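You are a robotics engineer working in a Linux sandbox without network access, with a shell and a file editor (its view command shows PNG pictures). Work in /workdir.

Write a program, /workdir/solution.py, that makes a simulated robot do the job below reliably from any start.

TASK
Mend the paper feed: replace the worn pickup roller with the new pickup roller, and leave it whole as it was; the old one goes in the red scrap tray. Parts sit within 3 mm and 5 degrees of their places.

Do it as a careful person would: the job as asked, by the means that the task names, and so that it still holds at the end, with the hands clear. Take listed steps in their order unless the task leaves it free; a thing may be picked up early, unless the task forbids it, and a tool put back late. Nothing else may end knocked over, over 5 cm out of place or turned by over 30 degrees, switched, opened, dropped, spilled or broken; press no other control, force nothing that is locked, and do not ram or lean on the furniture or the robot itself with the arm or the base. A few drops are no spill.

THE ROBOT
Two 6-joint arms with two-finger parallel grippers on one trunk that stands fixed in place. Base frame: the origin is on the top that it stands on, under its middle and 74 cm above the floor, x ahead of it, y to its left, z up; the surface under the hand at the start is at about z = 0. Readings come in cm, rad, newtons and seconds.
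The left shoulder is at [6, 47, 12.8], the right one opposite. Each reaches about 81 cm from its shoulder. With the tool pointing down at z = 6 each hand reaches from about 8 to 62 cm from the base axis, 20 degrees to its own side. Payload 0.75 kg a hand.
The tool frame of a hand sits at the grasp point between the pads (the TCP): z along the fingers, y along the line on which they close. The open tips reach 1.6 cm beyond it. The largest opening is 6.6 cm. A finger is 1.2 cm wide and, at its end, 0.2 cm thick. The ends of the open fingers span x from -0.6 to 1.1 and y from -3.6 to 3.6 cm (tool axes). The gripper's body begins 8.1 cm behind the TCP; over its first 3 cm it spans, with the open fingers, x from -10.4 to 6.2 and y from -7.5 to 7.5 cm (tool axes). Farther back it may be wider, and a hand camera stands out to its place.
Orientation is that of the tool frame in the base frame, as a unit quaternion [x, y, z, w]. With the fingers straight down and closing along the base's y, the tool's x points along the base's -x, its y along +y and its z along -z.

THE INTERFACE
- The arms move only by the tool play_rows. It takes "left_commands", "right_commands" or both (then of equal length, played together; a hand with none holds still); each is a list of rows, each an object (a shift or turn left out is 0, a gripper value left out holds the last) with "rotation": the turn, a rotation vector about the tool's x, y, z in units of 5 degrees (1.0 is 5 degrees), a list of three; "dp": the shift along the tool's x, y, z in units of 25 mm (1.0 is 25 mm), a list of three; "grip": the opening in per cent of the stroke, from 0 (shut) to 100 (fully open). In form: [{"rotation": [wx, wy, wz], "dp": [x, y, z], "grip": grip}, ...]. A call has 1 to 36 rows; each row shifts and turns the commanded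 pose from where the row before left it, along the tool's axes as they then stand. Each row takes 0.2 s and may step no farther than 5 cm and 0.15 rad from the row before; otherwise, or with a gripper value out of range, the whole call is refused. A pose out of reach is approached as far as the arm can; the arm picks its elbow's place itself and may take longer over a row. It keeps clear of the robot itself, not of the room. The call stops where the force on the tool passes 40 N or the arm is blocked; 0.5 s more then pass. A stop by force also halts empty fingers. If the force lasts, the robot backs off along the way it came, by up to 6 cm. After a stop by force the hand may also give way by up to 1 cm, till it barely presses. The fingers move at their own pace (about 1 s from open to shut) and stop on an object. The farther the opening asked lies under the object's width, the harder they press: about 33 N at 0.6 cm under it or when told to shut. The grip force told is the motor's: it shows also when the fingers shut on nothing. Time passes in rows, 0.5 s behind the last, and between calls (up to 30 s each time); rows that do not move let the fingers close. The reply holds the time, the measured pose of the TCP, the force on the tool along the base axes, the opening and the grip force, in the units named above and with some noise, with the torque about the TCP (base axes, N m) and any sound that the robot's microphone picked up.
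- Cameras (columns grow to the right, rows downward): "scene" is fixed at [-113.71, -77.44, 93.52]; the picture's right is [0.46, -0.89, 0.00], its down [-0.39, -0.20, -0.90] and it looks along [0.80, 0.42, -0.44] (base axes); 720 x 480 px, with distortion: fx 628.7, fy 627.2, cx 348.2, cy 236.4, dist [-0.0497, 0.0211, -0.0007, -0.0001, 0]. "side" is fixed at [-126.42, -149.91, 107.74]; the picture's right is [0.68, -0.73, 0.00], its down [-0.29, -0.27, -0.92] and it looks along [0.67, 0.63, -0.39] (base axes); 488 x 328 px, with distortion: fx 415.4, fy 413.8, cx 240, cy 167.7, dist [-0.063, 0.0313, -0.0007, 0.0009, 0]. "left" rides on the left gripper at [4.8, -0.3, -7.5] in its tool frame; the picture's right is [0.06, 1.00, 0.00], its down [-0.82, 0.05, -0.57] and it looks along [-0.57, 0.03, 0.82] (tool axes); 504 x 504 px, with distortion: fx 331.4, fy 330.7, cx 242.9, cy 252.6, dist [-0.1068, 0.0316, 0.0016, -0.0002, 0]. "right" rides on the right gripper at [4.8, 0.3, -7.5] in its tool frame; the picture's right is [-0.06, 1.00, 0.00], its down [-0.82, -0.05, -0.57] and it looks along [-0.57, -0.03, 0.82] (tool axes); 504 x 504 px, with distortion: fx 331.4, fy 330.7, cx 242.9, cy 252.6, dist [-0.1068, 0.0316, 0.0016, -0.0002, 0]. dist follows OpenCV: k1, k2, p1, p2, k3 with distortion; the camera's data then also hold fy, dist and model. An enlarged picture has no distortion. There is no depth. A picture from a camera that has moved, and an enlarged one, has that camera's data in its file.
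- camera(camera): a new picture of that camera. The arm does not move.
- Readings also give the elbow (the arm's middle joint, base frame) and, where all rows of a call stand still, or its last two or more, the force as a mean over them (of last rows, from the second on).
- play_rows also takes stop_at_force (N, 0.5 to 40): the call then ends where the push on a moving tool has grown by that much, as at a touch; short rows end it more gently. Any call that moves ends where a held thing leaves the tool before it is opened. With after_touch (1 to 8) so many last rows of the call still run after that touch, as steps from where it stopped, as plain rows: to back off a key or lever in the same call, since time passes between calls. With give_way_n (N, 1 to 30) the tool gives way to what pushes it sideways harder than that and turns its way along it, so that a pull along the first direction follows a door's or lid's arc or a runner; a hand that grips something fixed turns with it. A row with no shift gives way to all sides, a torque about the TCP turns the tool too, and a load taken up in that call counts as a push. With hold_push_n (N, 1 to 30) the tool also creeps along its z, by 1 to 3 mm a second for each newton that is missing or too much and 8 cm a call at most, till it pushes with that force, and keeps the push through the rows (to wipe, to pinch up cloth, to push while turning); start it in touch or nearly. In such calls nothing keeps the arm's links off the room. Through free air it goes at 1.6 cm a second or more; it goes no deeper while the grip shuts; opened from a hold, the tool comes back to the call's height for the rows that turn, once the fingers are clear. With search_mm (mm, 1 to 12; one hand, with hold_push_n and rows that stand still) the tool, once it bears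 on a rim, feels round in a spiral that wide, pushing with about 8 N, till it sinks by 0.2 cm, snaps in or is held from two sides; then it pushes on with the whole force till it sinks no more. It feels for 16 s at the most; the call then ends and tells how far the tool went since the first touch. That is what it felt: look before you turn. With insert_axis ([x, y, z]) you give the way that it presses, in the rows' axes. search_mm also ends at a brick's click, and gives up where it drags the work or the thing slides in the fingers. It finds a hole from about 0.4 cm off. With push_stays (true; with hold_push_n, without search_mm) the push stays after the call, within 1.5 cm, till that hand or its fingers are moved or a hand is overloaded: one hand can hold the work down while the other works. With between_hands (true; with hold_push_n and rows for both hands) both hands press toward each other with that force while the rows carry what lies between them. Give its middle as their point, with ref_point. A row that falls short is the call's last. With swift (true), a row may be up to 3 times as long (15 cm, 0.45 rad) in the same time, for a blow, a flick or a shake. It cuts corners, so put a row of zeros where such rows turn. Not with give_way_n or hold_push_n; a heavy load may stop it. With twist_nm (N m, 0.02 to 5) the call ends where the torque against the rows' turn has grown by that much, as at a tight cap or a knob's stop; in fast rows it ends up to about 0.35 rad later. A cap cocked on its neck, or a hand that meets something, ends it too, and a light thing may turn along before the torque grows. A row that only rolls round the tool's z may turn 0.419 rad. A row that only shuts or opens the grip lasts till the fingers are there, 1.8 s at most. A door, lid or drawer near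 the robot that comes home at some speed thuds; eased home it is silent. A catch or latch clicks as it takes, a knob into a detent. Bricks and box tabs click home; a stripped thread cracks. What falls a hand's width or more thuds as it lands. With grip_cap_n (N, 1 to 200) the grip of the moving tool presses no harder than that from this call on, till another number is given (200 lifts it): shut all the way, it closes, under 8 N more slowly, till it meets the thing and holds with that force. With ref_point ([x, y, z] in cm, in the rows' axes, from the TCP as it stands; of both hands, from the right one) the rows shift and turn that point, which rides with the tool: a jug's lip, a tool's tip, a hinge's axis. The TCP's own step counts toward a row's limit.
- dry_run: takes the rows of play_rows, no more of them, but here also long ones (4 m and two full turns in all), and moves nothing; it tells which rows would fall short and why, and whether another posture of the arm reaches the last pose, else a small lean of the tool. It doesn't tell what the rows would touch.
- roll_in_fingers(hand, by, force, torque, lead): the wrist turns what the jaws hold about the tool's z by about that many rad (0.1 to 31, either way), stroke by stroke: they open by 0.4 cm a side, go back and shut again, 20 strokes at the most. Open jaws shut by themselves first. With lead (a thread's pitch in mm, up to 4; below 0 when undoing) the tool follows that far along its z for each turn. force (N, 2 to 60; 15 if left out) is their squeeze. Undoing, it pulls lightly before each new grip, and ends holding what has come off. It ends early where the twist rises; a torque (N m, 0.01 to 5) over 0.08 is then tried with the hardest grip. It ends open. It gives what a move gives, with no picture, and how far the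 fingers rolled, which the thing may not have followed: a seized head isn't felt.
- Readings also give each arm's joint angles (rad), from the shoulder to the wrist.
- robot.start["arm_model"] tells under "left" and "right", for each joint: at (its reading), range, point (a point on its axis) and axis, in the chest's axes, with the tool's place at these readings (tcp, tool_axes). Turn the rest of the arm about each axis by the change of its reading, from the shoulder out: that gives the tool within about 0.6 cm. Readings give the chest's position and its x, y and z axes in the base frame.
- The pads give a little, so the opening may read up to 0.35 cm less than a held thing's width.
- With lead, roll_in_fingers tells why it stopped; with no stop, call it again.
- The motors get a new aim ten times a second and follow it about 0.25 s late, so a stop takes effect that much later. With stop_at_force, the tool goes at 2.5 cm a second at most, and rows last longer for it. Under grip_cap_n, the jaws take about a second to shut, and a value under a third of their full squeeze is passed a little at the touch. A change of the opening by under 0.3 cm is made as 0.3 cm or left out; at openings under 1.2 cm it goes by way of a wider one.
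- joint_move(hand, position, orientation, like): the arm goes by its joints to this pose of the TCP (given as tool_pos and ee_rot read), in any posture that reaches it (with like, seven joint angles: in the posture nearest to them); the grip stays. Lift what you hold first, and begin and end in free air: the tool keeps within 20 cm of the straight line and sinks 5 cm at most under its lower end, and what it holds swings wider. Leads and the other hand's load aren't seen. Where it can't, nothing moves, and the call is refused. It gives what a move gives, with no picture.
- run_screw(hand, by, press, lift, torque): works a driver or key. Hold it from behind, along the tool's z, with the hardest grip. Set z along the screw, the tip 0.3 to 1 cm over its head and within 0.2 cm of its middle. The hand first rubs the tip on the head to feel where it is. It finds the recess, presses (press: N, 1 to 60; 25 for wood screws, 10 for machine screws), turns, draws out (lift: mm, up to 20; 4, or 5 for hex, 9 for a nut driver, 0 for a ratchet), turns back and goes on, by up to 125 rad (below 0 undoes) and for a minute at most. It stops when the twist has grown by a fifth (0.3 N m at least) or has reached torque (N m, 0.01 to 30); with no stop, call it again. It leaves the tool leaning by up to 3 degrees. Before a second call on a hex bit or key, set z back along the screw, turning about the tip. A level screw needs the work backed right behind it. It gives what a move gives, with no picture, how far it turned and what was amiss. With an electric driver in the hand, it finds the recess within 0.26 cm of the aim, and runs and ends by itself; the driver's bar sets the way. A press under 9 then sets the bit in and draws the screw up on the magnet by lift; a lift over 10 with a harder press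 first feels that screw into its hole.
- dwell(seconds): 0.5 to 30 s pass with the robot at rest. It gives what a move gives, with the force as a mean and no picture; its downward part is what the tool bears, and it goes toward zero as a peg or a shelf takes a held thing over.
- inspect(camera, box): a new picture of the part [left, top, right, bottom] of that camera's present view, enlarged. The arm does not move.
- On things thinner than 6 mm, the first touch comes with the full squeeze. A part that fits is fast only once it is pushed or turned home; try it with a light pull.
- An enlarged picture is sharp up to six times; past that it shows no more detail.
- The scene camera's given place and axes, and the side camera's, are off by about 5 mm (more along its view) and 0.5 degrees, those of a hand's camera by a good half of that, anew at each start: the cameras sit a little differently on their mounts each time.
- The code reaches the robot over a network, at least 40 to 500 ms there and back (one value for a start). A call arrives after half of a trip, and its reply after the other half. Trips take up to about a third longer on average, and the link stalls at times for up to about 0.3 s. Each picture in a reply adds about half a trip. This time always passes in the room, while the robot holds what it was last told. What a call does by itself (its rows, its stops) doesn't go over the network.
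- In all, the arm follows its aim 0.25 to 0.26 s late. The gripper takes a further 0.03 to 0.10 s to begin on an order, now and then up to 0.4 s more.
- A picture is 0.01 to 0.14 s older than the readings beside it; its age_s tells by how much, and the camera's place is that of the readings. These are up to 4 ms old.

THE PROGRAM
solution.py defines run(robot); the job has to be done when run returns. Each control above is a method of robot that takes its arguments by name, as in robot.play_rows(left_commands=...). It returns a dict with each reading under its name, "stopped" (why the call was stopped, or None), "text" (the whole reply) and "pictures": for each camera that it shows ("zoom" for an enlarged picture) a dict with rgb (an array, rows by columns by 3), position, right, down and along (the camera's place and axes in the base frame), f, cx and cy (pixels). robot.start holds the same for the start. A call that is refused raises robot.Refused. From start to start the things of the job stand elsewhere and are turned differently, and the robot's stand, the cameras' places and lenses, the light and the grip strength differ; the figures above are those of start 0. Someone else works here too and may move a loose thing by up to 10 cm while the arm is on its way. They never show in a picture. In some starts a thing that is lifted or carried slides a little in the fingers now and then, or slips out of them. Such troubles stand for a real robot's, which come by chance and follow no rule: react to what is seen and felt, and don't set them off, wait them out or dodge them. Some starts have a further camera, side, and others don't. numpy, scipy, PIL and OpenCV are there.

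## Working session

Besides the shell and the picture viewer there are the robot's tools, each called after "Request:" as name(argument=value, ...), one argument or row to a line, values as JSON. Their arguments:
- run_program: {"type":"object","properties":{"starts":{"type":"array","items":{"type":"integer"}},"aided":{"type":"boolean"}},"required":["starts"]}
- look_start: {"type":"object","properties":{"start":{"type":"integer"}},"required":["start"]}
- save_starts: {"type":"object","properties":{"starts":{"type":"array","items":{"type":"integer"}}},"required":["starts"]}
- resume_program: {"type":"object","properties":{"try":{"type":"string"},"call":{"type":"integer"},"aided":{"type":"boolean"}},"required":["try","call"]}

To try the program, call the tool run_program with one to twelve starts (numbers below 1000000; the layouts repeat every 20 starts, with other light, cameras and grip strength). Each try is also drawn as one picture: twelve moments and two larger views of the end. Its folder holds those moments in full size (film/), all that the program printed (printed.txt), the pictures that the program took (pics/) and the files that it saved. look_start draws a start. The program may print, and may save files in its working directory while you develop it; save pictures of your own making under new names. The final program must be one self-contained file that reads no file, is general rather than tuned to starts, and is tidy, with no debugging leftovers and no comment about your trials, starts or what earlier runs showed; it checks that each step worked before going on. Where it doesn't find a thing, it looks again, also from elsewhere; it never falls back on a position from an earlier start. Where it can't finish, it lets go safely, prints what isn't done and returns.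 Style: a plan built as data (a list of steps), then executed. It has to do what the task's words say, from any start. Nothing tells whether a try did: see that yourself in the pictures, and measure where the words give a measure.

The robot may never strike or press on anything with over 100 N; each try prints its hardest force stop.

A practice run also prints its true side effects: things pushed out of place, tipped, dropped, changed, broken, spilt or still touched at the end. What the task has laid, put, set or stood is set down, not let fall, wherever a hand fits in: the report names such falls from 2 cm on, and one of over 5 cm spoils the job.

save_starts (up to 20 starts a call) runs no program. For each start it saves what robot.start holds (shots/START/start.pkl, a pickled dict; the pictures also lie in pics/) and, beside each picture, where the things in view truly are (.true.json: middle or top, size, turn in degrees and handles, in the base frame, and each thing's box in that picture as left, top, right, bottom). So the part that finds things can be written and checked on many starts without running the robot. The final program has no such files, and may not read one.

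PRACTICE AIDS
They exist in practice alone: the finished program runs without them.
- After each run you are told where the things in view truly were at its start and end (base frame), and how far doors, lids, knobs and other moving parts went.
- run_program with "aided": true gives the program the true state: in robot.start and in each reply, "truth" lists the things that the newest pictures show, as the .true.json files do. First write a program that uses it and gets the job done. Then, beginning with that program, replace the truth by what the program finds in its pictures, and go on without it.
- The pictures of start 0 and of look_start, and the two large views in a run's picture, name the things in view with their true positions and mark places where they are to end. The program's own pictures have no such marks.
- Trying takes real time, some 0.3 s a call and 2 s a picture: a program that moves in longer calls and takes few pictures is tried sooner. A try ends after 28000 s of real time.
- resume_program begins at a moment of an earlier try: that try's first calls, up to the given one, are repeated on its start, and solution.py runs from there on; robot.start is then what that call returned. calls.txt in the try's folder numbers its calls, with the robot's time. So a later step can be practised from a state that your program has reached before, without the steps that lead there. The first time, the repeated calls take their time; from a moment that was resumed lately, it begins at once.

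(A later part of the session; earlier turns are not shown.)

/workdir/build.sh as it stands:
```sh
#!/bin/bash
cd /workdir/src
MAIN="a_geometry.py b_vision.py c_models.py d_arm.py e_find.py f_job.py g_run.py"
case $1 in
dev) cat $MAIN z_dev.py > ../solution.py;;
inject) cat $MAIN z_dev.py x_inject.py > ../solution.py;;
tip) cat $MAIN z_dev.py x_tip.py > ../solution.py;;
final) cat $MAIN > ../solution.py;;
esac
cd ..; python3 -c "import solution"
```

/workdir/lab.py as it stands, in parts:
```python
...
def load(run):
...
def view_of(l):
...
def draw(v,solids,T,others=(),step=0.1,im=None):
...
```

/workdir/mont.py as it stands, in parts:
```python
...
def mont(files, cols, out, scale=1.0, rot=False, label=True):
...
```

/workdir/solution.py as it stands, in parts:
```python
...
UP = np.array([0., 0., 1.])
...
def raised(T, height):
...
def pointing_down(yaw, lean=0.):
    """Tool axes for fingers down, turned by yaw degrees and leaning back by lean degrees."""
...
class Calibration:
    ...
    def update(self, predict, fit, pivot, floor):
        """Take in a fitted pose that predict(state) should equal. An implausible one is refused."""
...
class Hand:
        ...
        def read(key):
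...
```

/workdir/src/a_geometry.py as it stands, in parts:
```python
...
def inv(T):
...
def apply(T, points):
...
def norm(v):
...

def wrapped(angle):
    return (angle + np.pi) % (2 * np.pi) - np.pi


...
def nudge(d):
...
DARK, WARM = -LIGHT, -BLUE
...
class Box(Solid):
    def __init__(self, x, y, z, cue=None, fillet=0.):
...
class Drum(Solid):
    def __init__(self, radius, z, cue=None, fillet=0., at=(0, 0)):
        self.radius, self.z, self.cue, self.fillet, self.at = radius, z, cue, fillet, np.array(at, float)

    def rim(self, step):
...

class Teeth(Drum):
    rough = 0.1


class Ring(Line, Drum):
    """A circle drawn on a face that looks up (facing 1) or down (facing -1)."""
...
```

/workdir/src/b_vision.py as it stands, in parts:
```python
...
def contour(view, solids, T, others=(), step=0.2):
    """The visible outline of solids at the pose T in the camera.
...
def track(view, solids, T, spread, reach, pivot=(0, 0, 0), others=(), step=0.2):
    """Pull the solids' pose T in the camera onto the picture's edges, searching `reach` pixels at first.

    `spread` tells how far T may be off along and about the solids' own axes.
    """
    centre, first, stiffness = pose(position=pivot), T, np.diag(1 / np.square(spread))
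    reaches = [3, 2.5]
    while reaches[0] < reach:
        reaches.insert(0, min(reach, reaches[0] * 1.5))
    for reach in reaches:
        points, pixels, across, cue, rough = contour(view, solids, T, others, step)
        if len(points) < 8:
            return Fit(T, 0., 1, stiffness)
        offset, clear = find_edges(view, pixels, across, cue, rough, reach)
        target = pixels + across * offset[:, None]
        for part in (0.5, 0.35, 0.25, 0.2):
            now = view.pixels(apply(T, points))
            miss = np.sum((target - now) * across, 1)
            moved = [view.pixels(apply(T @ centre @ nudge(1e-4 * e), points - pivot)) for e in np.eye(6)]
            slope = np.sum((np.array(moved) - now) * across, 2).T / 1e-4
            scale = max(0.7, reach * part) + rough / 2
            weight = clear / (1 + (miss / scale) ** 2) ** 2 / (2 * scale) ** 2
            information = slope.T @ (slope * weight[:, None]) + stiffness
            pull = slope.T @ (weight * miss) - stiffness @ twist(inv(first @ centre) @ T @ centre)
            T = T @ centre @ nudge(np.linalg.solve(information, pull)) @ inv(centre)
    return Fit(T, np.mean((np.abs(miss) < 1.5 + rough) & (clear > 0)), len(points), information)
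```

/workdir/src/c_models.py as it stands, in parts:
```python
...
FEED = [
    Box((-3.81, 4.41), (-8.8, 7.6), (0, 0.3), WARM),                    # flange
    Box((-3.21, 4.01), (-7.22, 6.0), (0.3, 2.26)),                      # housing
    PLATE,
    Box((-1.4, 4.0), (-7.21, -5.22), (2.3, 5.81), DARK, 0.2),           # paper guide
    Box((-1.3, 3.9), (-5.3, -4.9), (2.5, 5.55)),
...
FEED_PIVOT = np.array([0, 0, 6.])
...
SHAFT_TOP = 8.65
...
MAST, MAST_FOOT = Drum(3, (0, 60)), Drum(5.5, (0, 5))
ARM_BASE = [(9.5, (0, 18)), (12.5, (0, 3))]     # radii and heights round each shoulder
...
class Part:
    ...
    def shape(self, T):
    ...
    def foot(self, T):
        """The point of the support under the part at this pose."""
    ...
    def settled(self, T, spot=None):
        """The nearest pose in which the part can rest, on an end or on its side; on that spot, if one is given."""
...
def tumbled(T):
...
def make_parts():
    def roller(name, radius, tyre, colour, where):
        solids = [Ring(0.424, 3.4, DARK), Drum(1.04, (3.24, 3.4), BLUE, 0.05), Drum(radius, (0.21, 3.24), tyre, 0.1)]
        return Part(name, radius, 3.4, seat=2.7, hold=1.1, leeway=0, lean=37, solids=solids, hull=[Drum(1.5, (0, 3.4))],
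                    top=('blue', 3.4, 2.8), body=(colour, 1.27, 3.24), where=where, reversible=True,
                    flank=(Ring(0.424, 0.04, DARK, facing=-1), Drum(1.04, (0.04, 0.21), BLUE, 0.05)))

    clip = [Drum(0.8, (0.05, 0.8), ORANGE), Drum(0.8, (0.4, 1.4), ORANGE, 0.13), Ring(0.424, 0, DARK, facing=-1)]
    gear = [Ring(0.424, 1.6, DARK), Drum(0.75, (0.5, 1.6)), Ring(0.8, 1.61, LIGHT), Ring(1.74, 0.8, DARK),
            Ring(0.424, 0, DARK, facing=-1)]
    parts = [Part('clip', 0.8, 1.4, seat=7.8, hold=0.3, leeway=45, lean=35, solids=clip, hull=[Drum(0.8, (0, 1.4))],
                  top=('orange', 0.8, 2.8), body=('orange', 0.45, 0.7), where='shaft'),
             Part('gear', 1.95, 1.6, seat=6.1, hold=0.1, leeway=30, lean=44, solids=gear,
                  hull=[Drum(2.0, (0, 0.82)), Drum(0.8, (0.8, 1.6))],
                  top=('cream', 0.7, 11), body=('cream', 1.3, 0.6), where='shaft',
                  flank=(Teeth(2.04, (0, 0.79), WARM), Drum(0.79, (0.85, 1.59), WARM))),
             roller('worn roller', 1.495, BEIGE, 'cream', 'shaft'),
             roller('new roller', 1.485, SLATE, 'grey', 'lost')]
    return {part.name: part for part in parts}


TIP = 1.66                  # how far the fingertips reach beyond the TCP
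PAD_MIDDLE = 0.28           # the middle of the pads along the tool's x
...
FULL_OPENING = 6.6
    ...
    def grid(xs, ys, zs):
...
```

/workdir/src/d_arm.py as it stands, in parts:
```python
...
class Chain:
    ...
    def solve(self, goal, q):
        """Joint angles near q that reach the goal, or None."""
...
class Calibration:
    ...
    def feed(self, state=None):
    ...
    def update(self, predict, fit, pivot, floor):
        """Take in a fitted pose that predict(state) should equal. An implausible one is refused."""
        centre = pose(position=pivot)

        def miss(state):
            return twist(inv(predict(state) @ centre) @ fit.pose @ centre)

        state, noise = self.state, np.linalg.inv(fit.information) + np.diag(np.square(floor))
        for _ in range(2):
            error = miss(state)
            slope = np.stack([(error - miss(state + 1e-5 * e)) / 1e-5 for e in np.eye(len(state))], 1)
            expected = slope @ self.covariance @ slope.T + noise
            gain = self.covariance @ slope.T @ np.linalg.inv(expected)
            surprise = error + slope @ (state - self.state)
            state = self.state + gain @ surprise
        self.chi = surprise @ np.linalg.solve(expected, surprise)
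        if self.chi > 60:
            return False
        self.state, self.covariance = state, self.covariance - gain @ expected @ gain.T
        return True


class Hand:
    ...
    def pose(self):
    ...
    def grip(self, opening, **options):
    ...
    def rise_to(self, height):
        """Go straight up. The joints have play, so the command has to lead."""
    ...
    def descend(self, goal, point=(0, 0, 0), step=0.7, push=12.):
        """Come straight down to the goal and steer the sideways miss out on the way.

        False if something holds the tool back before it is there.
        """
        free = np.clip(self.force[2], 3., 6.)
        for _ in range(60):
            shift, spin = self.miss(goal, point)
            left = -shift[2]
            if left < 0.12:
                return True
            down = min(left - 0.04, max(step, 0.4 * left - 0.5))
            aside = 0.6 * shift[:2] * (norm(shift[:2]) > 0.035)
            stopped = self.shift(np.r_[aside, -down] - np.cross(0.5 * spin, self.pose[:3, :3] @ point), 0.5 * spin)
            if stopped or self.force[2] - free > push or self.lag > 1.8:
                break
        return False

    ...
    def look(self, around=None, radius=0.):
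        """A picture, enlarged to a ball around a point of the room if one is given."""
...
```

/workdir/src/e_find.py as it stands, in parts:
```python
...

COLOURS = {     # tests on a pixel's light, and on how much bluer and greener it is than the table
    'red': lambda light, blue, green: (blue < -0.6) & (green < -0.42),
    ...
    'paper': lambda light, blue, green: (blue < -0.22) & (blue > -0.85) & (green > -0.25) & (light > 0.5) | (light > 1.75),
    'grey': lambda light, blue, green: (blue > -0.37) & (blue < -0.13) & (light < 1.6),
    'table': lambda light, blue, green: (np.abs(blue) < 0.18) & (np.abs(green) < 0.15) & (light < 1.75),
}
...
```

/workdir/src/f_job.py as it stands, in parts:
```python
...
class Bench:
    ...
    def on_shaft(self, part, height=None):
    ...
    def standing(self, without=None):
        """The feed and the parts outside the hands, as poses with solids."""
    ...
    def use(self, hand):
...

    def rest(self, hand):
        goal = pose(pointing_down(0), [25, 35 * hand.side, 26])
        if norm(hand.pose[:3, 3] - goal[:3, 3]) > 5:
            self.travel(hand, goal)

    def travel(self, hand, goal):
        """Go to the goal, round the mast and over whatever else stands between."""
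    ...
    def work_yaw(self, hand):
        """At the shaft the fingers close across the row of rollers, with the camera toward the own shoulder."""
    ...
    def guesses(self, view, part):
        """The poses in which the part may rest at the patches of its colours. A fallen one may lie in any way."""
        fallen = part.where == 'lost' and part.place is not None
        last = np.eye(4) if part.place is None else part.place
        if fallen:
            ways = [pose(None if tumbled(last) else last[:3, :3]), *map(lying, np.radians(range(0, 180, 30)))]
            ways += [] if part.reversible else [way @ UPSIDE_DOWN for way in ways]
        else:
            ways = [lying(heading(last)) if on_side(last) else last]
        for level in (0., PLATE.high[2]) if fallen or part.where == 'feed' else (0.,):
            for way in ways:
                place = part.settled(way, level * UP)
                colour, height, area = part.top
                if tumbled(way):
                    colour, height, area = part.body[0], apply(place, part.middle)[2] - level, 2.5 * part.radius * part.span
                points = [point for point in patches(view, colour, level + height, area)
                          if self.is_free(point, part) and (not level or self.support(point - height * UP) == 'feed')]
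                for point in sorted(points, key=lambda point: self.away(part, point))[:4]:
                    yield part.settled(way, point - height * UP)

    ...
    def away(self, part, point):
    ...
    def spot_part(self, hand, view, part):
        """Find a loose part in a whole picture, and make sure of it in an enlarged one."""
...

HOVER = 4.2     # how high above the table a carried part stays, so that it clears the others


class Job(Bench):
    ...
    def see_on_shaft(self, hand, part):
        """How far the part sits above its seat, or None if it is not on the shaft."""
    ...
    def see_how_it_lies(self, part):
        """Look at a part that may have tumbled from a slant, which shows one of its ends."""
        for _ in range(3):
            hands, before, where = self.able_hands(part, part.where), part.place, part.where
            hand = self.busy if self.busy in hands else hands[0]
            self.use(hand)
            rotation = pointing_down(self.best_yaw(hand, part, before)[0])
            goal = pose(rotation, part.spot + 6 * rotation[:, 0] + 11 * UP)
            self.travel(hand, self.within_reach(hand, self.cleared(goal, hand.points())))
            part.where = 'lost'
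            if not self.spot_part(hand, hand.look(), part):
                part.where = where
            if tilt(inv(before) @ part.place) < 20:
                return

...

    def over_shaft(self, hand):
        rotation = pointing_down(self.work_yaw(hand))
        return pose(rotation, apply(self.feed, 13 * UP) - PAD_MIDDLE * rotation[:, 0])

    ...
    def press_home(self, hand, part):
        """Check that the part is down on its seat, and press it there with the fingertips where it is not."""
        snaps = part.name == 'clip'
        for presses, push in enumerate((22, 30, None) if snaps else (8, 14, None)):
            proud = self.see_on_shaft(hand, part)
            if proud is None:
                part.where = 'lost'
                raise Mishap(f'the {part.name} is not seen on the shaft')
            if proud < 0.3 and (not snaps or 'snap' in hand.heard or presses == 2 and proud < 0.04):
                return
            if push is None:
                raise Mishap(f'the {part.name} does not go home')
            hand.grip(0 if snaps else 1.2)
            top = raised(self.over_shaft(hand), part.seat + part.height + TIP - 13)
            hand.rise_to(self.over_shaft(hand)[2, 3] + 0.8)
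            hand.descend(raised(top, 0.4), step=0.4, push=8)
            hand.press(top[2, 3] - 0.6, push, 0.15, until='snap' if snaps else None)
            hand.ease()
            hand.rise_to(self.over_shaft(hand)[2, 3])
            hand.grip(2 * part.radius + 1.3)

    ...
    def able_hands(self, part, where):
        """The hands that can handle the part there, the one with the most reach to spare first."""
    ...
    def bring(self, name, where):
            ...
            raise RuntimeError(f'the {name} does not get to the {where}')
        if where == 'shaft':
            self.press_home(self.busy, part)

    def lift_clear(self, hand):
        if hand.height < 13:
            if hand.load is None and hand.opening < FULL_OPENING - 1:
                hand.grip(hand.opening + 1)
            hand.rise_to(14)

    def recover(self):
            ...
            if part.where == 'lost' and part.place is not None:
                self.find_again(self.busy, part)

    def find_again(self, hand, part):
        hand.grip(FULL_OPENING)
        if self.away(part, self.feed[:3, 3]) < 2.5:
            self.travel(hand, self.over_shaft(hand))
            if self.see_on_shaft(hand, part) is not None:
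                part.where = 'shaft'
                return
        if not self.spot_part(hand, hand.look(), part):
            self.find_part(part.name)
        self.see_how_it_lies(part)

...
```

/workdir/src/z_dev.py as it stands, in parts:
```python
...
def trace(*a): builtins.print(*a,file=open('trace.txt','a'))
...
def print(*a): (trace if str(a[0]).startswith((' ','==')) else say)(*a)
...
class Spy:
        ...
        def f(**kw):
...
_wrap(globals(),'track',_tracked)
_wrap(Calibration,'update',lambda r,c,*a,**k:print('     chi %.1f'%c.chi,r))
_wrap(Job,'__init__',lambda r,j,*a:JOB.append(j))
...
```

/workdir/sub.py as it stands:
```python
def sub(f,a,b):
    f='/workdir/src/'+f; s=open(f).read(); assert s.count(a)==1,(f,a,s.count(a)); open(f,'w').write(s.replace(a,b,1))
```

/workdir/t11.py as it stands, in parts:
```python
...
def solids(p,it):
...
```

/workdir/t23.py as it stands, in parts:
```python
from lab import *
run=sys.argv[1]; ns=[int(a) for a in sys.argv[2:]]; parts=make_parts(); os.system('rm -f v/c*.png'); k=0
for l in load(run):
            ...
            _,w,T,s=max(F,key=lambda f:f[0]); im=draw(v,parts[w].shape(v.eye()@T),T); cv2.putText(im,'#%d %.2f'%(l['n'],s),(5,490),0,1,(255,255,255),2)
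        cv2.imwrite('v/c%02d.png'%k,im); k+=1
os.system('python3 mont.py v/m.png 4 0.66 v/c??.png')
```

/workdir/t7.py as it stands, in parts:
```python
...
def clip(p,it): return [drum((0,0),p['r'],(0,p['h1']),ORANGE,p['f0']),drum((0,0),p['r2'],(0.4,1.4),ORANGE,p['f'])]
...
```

```bash
cd /workdir && cat > /tmp/p6.py <<'EOF'
from sub import sub
sub('d_arm.py', "or self.lag > 1.8:", "or self.lag > 2.5:")
sub('f_job.py', """            hands, before, where = self.able_hands(part, part.where), part.place, part.where
            hand = self.busy if self.busy in hands else hands[0]
            self.use(hand)
""", """            hand, before, where = self.use_any(self.able_hands(part, part.where)), part.place, part.where
""")
sub('f_job.py', """    def rest(self, hand):""", """    def use_any(self, hands):
        self.use(self.busy if self.busy in hands else hands[0])
        return self.busy

    def rest(self, hand):""")
sub('f_job.py', "self.find_again(self.busy, part)", "self.find_again(part)")
sub('f_job.py', """    def find_again(self, hand, part):
        hand.grip(FULL_OPENING)
        if self.away(part, self.feed[:3, 3]) < 2.5:
            self.travel(hand, self.over_shaft(hand))
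            if self.see_on_shaft(hand, part) is not None:
                part.where = 'shaft'
                return
        if not self.spot_part(hand, hand.look(), part):
""", """    def find_again(self, part):
        self.busy.grip(FULL_OPENING)
        if self.away(part, self.feed[:3, 3]) < 2.5:
            hand = self.use_any(self.able_hands(part, 'shaft'))
            self.travel(hand, self.over_shaft(hand))
            if self.see_on_shaft(hand, part) is not None:
                part.where = 'shaft'
                return
        if not self.spot_part(self.busy, self.busy.look(), part):
""")
EOF
PYTHONPATH=. python3 /tmp/p6.py; python3 - <<'EOF'
import glob,re,collections,numpy as np
D=collections.defaultdict(list)
for r in glob.glob('/workdir/runs/02[23]_*'):
    zoom={int(l.split()[0]) for l in open(r+'/calls.txt') if 'inspect' in l}
    best={}
    for l in open(r+'/trace.txt'):
        m=re.match(r'\s*#(\d+) fit (clip|gear|worn roller|new roller) share ([\d.]+).*world \[([^]]*)\].* n (\d+) true \[([^]]*)\]',l)
        if m and int(m[1]) in zoom:
            w=np.array(m[4].split(),float); t=np.array(m[6].split(','),float)
            if np.linalg.norm(w-t)<1:
                s,n=float(m[3]),int(m[5]); k=(int(m[1]),m[2])
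                if k not in best or n*(2*s-1)>best[k][0]: best[k]=(n*(2*s-1),s,n)
    for (n,p),b in best.items(): D[p].append((*b[1:],r[-12:],n))
for p,v in D.items():
    print(p,len(v),'n',[a[1] for a in sorted(v,key=lambda a:a[1])[:8]],'share',sorted(v)[:7])
EOF
```

```text
new roller 189 n [127, 131, 132, 137, 137, 137, 139, 143] share [(0.51, 257, 's/023_start7', 180), (0.53, 132, 's/023_start1', 227), (0.54, 257, 's/023_start7', 177), (0.58, 137, '/023_start10', 183), (0.61, 362, 's/023_start3', 283), (0.62, 249, 's/023_start4', 194), (0.62, 250, 's/023_start4', 246)]
clip 247 n [50, 50, 50, 50, 50, 50, 50, 51] share [(0.61, 88, 's/022_start0', 143), (0.64, 92, '/022_start12', 95), (0.65, 121, '/022_start12', 89), (0.66, 126, '/022_start12', 83), (0.71, 91, 's/022_start9', 635), (0.75, 130, '/022_start12', 79), (0.76, 97, 's/022_start4', 708)]
gear 197 n [157, 157, 157, 157, 159, 160, 162, 162] share [(0.12, 212, 's/022_start9', 534), (0.49, 173, 's/022_start0', 239), (0.55, 174, '/022_start12', 212), (0.71, 432, 's/023_start8', 251), (0.72, 230, 's/022_start0', 803), (0.72, 362, 's/022_start9', 529), (0.72, 392, 's/022_start9', 151)]
worn roller 128 n [219, 221, 225, 226, 246, 248, 248, 249] share [(0.26, 256, '/023_start11', 93), (0.65, 248, 's/022_start0', 350), (0.66, 286, 's/022_start9', 314), (0.68, 246, 's/022_start0', 353), (0.69, 250, 's/022_start9', 267), (0.69, 251, 's/022_start4', 358), (0.69, 271, 's/022_start4', 405)]
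```

```bash
cd /workdir && cat > t25.py <<'EOF'
from lab import *
parts=make_parts(); os.system('rm -f v/c*.png')
for k,a in enumerate(sys.argv[1:]):
    run,n=a.split(':'); l=next(l for l in load('runs/'+run) if l['n']==int(n))
    v=view_of(l); im=v.rgb[:,:,::-1].copy()
    F=[((2*s-1)*len(contour(v,parts[w].shape(v.eye()@T),T,(),0.1)[0]) if s else -1e9,w,T,s) for w,T,s in l['fits'] if w in parts]
    if F:
        _,w,T,s=max(F,key=lambda f:f[0]); im=draw(v,parts[w].shape(v.eye()@T),T); cv2.putText(im,'%s %.2f'%(a[4:],s),(5,490),0,1,(255,255,255),2)
    cv2.imwrite('v/c%02d.png'%k,im)
os.system('python3 mont.py v/m.png 4 0.66 v/c??.png')
EOF
python3 t25.py 023_start7:177 023_start7:180 023_start1:227 023_start10:183 023_start4:194 023_start4:246 023_start11:93 023_start11:115; grep -E "#(11[2-5]) fit" runs/023_start11/trace.txt | cut -c1-200 | head
```

```text
(no output)
```

View /workdir/v/m.png

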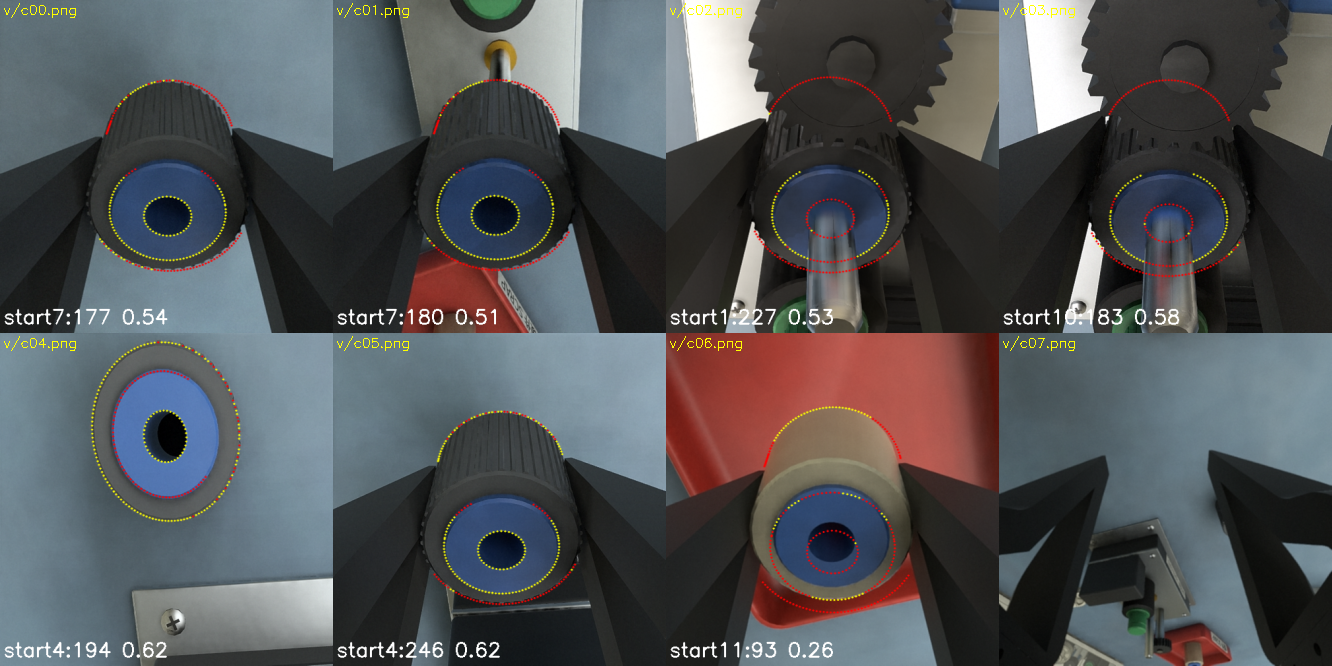

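```bash
cd /workdir && cat > /tmp/p7.py <<'EOF'
from sub import sub
sub('a_geometry.py', """class Teeth(Drum):
    rough = 0.1


""", "")
sub('a_geometry.py', """    def __init__(self, radius, z, cue=None, fillet=0., at=(0, 0)):
        self.radius, self.z, self.cue, self.fillet, self.at = radius, z, cue, fillet, np.array(at, float)
""", """    def __init__(self, radius, z, cue=None, fillet=0., at=(0, 0), rough=0.):
        self.radius, self.z, self.at = radius, z, np.array(at, float)
        self.cue, self.fillet, self.rough = cue, fillet, rough
""")
sub('c_models.py', "Teeth(2.04, (0, 0.79), WARM)", "Drum(2.04, (0, 0.79), WARM, rough=0.1)")
sub('b_vision.py', "scale = max(0.7, reach * part) + rough / 2", "scale = np.maximum(max(0.7, reach * part), rough / 2)")
EOF
PYTHONPATH=. python3 /tmp/p7.py; cat > t26.py <<'EOF'
from lab import *
import re
from multiprocessing import Pool
def one(run):
    out=[]; L=load(run); ft=None
    for l in L:
        if 'brake roller' in l['truth']: ft=np.array(l['truth']['brake roller']['centre'][:2])+[0,3.2]; break
    for l in L:
        F=[f for f in l['fits'] if f[0]=='new roller']; t=l['truth'].get('new pickup roller')
        if not F or not t or l['pic']['f']<600 or t['tilt']>20: continue
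        v=view_of(l); row=[]; T0=max(F,key=lambda f:f[2])[1]; W0=v.eye()@T0
        if tumbled(W0): continue
        kind='hand' if l['load'] else 'rest'; kind+='-shaft' if norm(np.array(t['centre'][:2])-ft)<0.5 and t['centre'][2]<8.5 else ''
        for rough in (0,0.03,0.05):
            p=make_parts()['new roller']; p.solids[2].rough=rough
            others=[(inv(v.eye())@l['feed'],FEED)]
            f=track(v,p.solids,T0@nudge([0.05,-0.05,0.05,0,0,0]),[.3,.3,.3,.005,.005,.001],20,p.middle,others,0.1)
            row.append(np.r_[f.share,apply(v.eye()@f.pose,p.middle)-apply(W0,p.middle),apply(v.eye()@f.pose,p.middle)[2]-t['centre'][2]])
        out.append((kind,np.array(row)))
    return out
R=sum(Pool(6).map(one,sorted(glob.glob('runs/017_*')+glob.glob('runs/023_*'))),[])
for kind in sorted({k for k,_ in R}):
    A=np.array([r for k,r in R if k==kind]); print(kind,len(A))
    for i in range(3): print('   share',np.percentile(A[:,i,0],[0,5,50]),'|dxy|',np.percentile(norm(A[:,i,1:3]),[50,95,100]),'dz true',A[:,i,4].mean().round(3),A[:,i,4].std().round(3))
EOF
python3 t26.py
```

```text
hand 50
   share [0.49  0.614 0.647] |dxy| [0.001 0.007 0.007] dz true 0.037 0.064
   share [0.677 0.742 0.873] |dxy| [0.002 0.008 0.01 ] dz true 0.033 0.064
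   share [0.691 0.773 0.872] |dxy| [0.007 0.011 0.016] dz true 0.028 0.064
hand-shaft 19
   share [0.538 0.553 0.709] |dxy| [0.003 0.009 0.013] dz true 0.059 0.042
   share [0.636 0.642 0.782] |dxy| [0.003 0.008 0.013] dz true 0.056 0.042
   share [0.642 0.644 0.796] |dxy| [0.004 0.013 0.016] dz true 0.064 0.037
rest 86
   share [0.161 0.691 0.779] |dxy| [0.001 0.022 0.252] dz true 0.15 0.11
   share [0.191 0.818 0.968] |dxy| [0.003 0.022 0.252] dz true 0.153 0.109
   share [0.203 0.832 0.971] |dxy| [0.007 0.029 0.253] dz true 0.165 0.113
rest-shaft 23
   share [0.735 0.748 0.792] |dxy| [0.001 0.003 0.004] dz true 0.143 0.027
   share [0.824 0.859 0.968] |dxy| [0.003 0.006 0.007] dz true 0.152 0.034
   share [0.836 0.863 0.974] |dxy| [0.008 0.013 0.017] dz true 0.173 0.043
```

```bash
cd /workdir && cat > /tmp/p8.py <<'EOF'
from sub import sub
sub('c_models.py', "Drum(radius, (0.21, 3.24), tyre, 0.1)]", "\n                  Drum(radius, (0.21, 3.24), tyre, 0.1, rough=0.03)]")
sub('c_models.py', "BLUE, 0.05), \n", "BLUE, 0.05),\n")
sub('d_arm.py', """        self.chi = surprise @ np.linalg.solve(expected, surprise)
        if self.chi > 60:""", """        if surprise @ np.linalg.solve(expected, surprise) > 60:""")
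sub('z_dev.py', "print('     chi %.1f'%c.chi,r))", "r or print('     update refused'))")
sub('f_job.py', """HOVER = 4.2     # how high above the table a carried part stays, so that it clears the others
""", """HOVER = 4.2         # how high above the table a carried part stays, so that it clears the others
OVER_SHAFT = 13     # the height from which the hand goes down to the shaft
""")
sub('f_job.py', """    def over_shaft(self, hand):
        rotation = pointing_down(self.work_yaw(hand))
        return pose(rotation, apply(self.feed, 13 * UP) - PAD_MIDDLE * rotation[:, 0])""", """    def over_shaft(self, hand, height=OVER_SHAFT):
        rotation = pointing_down(self.work_yaw(hand))
        return pose(rotation, apply(self.feed, height * UP) - PAD_MIDDLE * rotation[:, 0])""")
sub('f_job.py', """            top = raised(self.over_shaft(hand), part.seat + part.height + TIP - 13)
            hand.rise_to(self.over_shaft(hand)[2, 3] + 0.8)""", """            top = self.over_shaft(hand, part.seat + part.height + TIP)
            hand.rise_to(OVER_SHAFT + 0.8)""")
sub('f_job.py', "hand.rise_to(self.over_shaft(hand)[2, 3])", "hand.rise_to(OVER_SHAFT)")
sub('f_job.py', "        if hand.height < 13:", "        if hand.height < OVER_SHAFT:")
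sub('f_job.py', "hand.rise_to(14)", "hand.rise_to(OVER_SHAFT + 1)")
EOF
PYTHONPATH=. python3 /tmp/p8.py; ./build.sh final; python3 -m pyflakes solution.py 2>&1 | head; wc -l solution.py; awk 'length>120{print FILENAME":"FNR": "$0}' src/[a-g]_*.py
```

```text
python3.13: No module named pyflakes
1594 solution.py
src/b_vision.py:35:         return (np.atleast_2d(points)[:, 2] > 1) & np.all((pixels > 3) & (pixels < self.size - 4), 1) & ~self.blind[row, column]
src/c_models.py:136: FINGER_SHADE = np.vstack([[(2.2, 9, -3), (2.0, 3.5, -2.2)], FINGER_EDGE, [(-2.3, 0.55, -4), (-3.4, 0.7, -7), (-4, 9, -7)]])
src/c_models.py:157:     finger = np.vstack([grid(np.linspace(-0.3 - 0.35 * d, 0.9 + 0.2 * d, 3), np.linspace(0, 0.25 + 0.45 * d, 3), [TIP - d])
src/e_find.py:8:     'cream': lambda light, blue, green: (blue < -0.35) & (blue > -0.85) & (green > -0.25) & (light > 0.3) | (light > 1.75),
src/e_find.py:9:     'paper': lambda light, blue, green: (blue < -0.22) & (blue > -0.85) & (green > -0.25) & (light > 0.5) | (light > 1.75),
src/e_find.py:69:         share = cv2.filter2D(evidence, -1, np.clip(0.5 + inside / 1.5, 0, 1).astype(np.float32), borderType=cv2.BORDER_CONSTANT)
src/f_job.py:13:         self.trunk = [MAST, MAST_FOOT, *(Drum(*size, at=hand.chain.shoulder[:2]) for hand in self.hands for size in ARM_BASE)]
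src/f_job.py:49:         others = [(inv(view.eye()) @ place, solids) for place, solids in self.standing(without) if solids is not without]
src/f_job.py:119:         return fit.share > 0.7 and self.calibration.update(lambda state: inv(view.eye(state)) @ self.calibration.feed(state),
src/f_job.py:191:                     colour, height, area = part.body[0], apply(place, part.middle)[2] - level, 2.5 * part.radius * part.span
src/f_job.py:231:             costs = [norm(apply(goal, [-9, 0, 0])[:2] - near[:2]) + 12 * (hand is not self.busy) for hand, goal in stations]
src/f_job.py:283:         slides = [pads @ nudge([0, 0, down, 0, swing, 0]) @ inv(pads) for down in (0, 0.5, 1) for swing in (0, -0.3, 0.3)]
src/f_job.py:519:         place = self.on_shaft(part, SHAFT_TOP - 1.5) if where == 'shaft' else part.place if where == part.where else self.tray
```

```bash
cd /workdir && cat > /tmp/p9.py <<'EOF'
from sub import sub
sub('b_vision.py', """        return (np.atleast_2d(points)[:, 2] > 1) & np.all((pixels > 3) & (pixels < self.size - 4), 1) & ~self.blind[row, column]""",
"""        inside = np.all((pixels > 3) & (pixels < self.size - 4), 1)
        return (np.atleast_2d(points)[:, 2] > 1) & inside & ~self.blind[row, column]""")
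sub('c_models.py', "FINGER_EDGE, [(-2.3, 0.55, -4)", "FINGER_EDGE,\n                          [(-2.3, 0.55, -4)")
sub('c_models.py', """    finger = np.vstack([grid(np.linspace(-0.3 - 0.35 * d, 0.9 + 0.2 * d, 3), np.linspace(0, 0.25 + 0.45 * d, 3), [TIP - d])
                        for d in np.arange(0, 9.6, 0.8)])
""", """    def section(back):
        return grid(np.linspace(-0.3 - 0.35 * back, 0.9 + 0.2 * back, 3), np.linspace(0, 0.25 + 0.45 * back, 3),
                    [TIP - back])

    finger = np.vstack([section(back) for back in np.arange(0, 9.6, 0.8)])
""")
sub('e_find.py', "'cream': lambda light, blue, green: (blue < -0.35) & (blue > -0.85) & (green > -0.25) & (light > 0.3) | (light > 1.75),",
 "'cream': lambda light, blue, green: between(blue, -0.85, -0.35) & (green > -0.25) & (light > 0.3) | (light > GLARE),")
sub('e_find.py', "'paper': lambda light, blue, green: (blue < -0.22) & (blue > -0.85) & (green > -0.25) & (light > 0.5) | (light > 1.75),",
 "'paper': lambda light, blue, green: between(blue, -0.85, -0.22) & (green > -0.25) & (light > 0.5) | (light > GLARE),")
sub('e_find.py', "(blue > -0.37) & (blue < -0.13) & (light < 1.6)", "between(blue, -0.37, -0.13) & (light < 1.6)")
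sub('e_find.py', "(np.abs(green) < 0.15) & (light < 1.75)", "(np.abs(green) < 0.15) & (light < GLARE)")
sub('e_find.py', "COLOURS = {", "GLARE = 1.75\nCOLOURS = {")
sub('e_find.py', "lambda light, blue, green:", "XX", ) if False else None
s=open('src/e_find.py').read().replace('lambda light, blue, green:','lambda light, blue, green:'); open('src/e_find.py','w').write(s)
sub('a_geometry.py', "def wrapped(angle):", """def between(values, low, high):
    return (values > low) & (values < high)


def wrapped(angle):""")
sub('e_find.py', """        share = cv2.filter2D(evidence, -1, np.clip(0.5 + inside / 1.5, 0, 1).astype(np.float32), borderType=cv2.BORDER_CONSTANT)""",
"""        footprint = np.clip(0.5 + inside / 1.5, 0, 1).astype(np.float32)
        share = cv2.filter2D(evidence, -1, footprint, borderType=cv2.BORDER_CONSTANT)""")
sub('f_job.py', """        self.trunk = [MAST, MAST_FOOT, *(Drum(*size, at=hand.chain.shoulder[:2]) for hand in self.hands for size in ARM_BASE)]""",
"""        bases = [Drum(*size, at=hand.chain.shoulder[:2]) for hand in self.hands for size in ARM_BASE]
        self.trunk = [MAST, MAST_FOOT, *bases]""")
sub('f_job.py', """        others = [(inv(view.eye()) @ place, solids) for place, solids in self.standing(without) if solids is not without]""",
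"""        room = inv(view.eye())
        others = [(room @ place, solids) for place, solids in self.standing(without) if solids is not without]""")
sub('f_job.py', """        return fit.share > 0.7 and self.calibration.update(lambda state: inv(view.eye(state)) @ self.calibration.feed(state),
                                                           fit, FEED_PIVOT, [0.01, 0.01, 0.02, 0.0015, 0.0015, 0.001])""",
"""        def predict(state):
            return inv(view.eye(state)) @ self.calibration.feed(state)

        floor = [0.01, 0.01, 0.02, 0.0015, 0.0015, 0.001]
        return fit.share > 0.7 and self.calibration.update(predict, fit, FEED_PIVOT, floor)""")
sub('f_job.py', """                place = part.settled(way, level * UP)
                colour, height, area = part.top
                if tumbled(way):
                    colour, height, area = part.body[0], apply(place, part.middle)[2] - level, 2.5 * part.radius * part.span
""", """                colour, height, area = part.top
                if tumbled(way):
                    colour, area = part.body[0], 2.5 * part.radius * part.span
                    height = (apply(way, part.middle) - part.foot(way))[2]
""")
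sub('f_job.py', """            costs = [norm(apply(goal, [-9, 0, 0])[:2] - near[:2]) + 12 * (hand is not self.busy) for hand, goal in stations]""",
"""            costs = [norm(apply(goal, [-9, 0, 0])[:2] - near[:2]) + 12 * (hand is not self.busy)
                     for hand, goal in stations]""")
sub('f_job.py', """        slides = [pads @ nudge([0, 0, down, 0, swing, 0]) @ inv(pads) for down in (0, 0.5, 1) for swing in (0, -0.3, 0.3)]""",
"""        slides = [pads @ nudge([0, 0, down, 0, swing, 0]) @ inv(pads)
                  for down in (0, 0.5, 1) for swing in (0, -0.3, 0.3)]""")
sub('f_job.py', """        place = self.on_shaft(part, SHAFT_TOP - 1.5) if where == 'shaft' else part.place if where == part.where else self.tray
""", """        if where == 'shaft':
            place = self.on_shaft(part, SHAFT_TOP - 1.5)
        else:
            place = part.place if where == part.where else self.tray
""")
EOF
PYTHONPATH=. python3 /tmp/p9.py; ./build.sh final; awk 'length>120{print FILENAME":"FNR": "$0}' src/[a-g]_*.py; python3 - <<'EOF'
import ast,collections,re
s=open('/workdir/solution.py').read(); t=ast.parse(s)
defs=[n.name for n in ast.walk(t) if isinstance(n,(ast.FunctionDef,ast.ClassDef))]+[x.id for n in t.body if isinstance(n,ast.Assign) for tg in n.targets for x in ast.walk(tg) if isinstance(x,ast.Name)]
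loads=collections.Counter([n.id for n in ast.walk(t) if isinstance(n,ast.Name) and isinstance(n.ctx,ast.Load)]+[n.attr for n in ast.walk(t) if isinstance(n,ast.Attribute) and isinstance(n.ctx,ast.Load)])
print('unused',[d for d in set(defs) if not loads[d]], [n.attr for n in ast.walk(t) if isinstance(n,ast.Attribute) and isinstance(n.ctx,ast.Store) and not loads[n.attr]])
for f in ast.walk(t):
    if isinstance(f,ast.FunctionDef):
        st={n.id for n in ast.walk(f) if isinstance(n,ast.Name) and isinstance(n.ctx,ast.Store)}|{a.arg for a in f.args.args}; ld={n.id for n in ast.walk(f) if isinstance(n,ast.Name) and isinstance(n.ctx,ast.Load)}
        if st-ld-{'_','self'}: print(f.name,st-ld-{'_','self'})
EOF
./build.sh dev
```

```text
unused ['run'] []
hides {'eye', 'pad'}
outline {'eye', 'step'}
```

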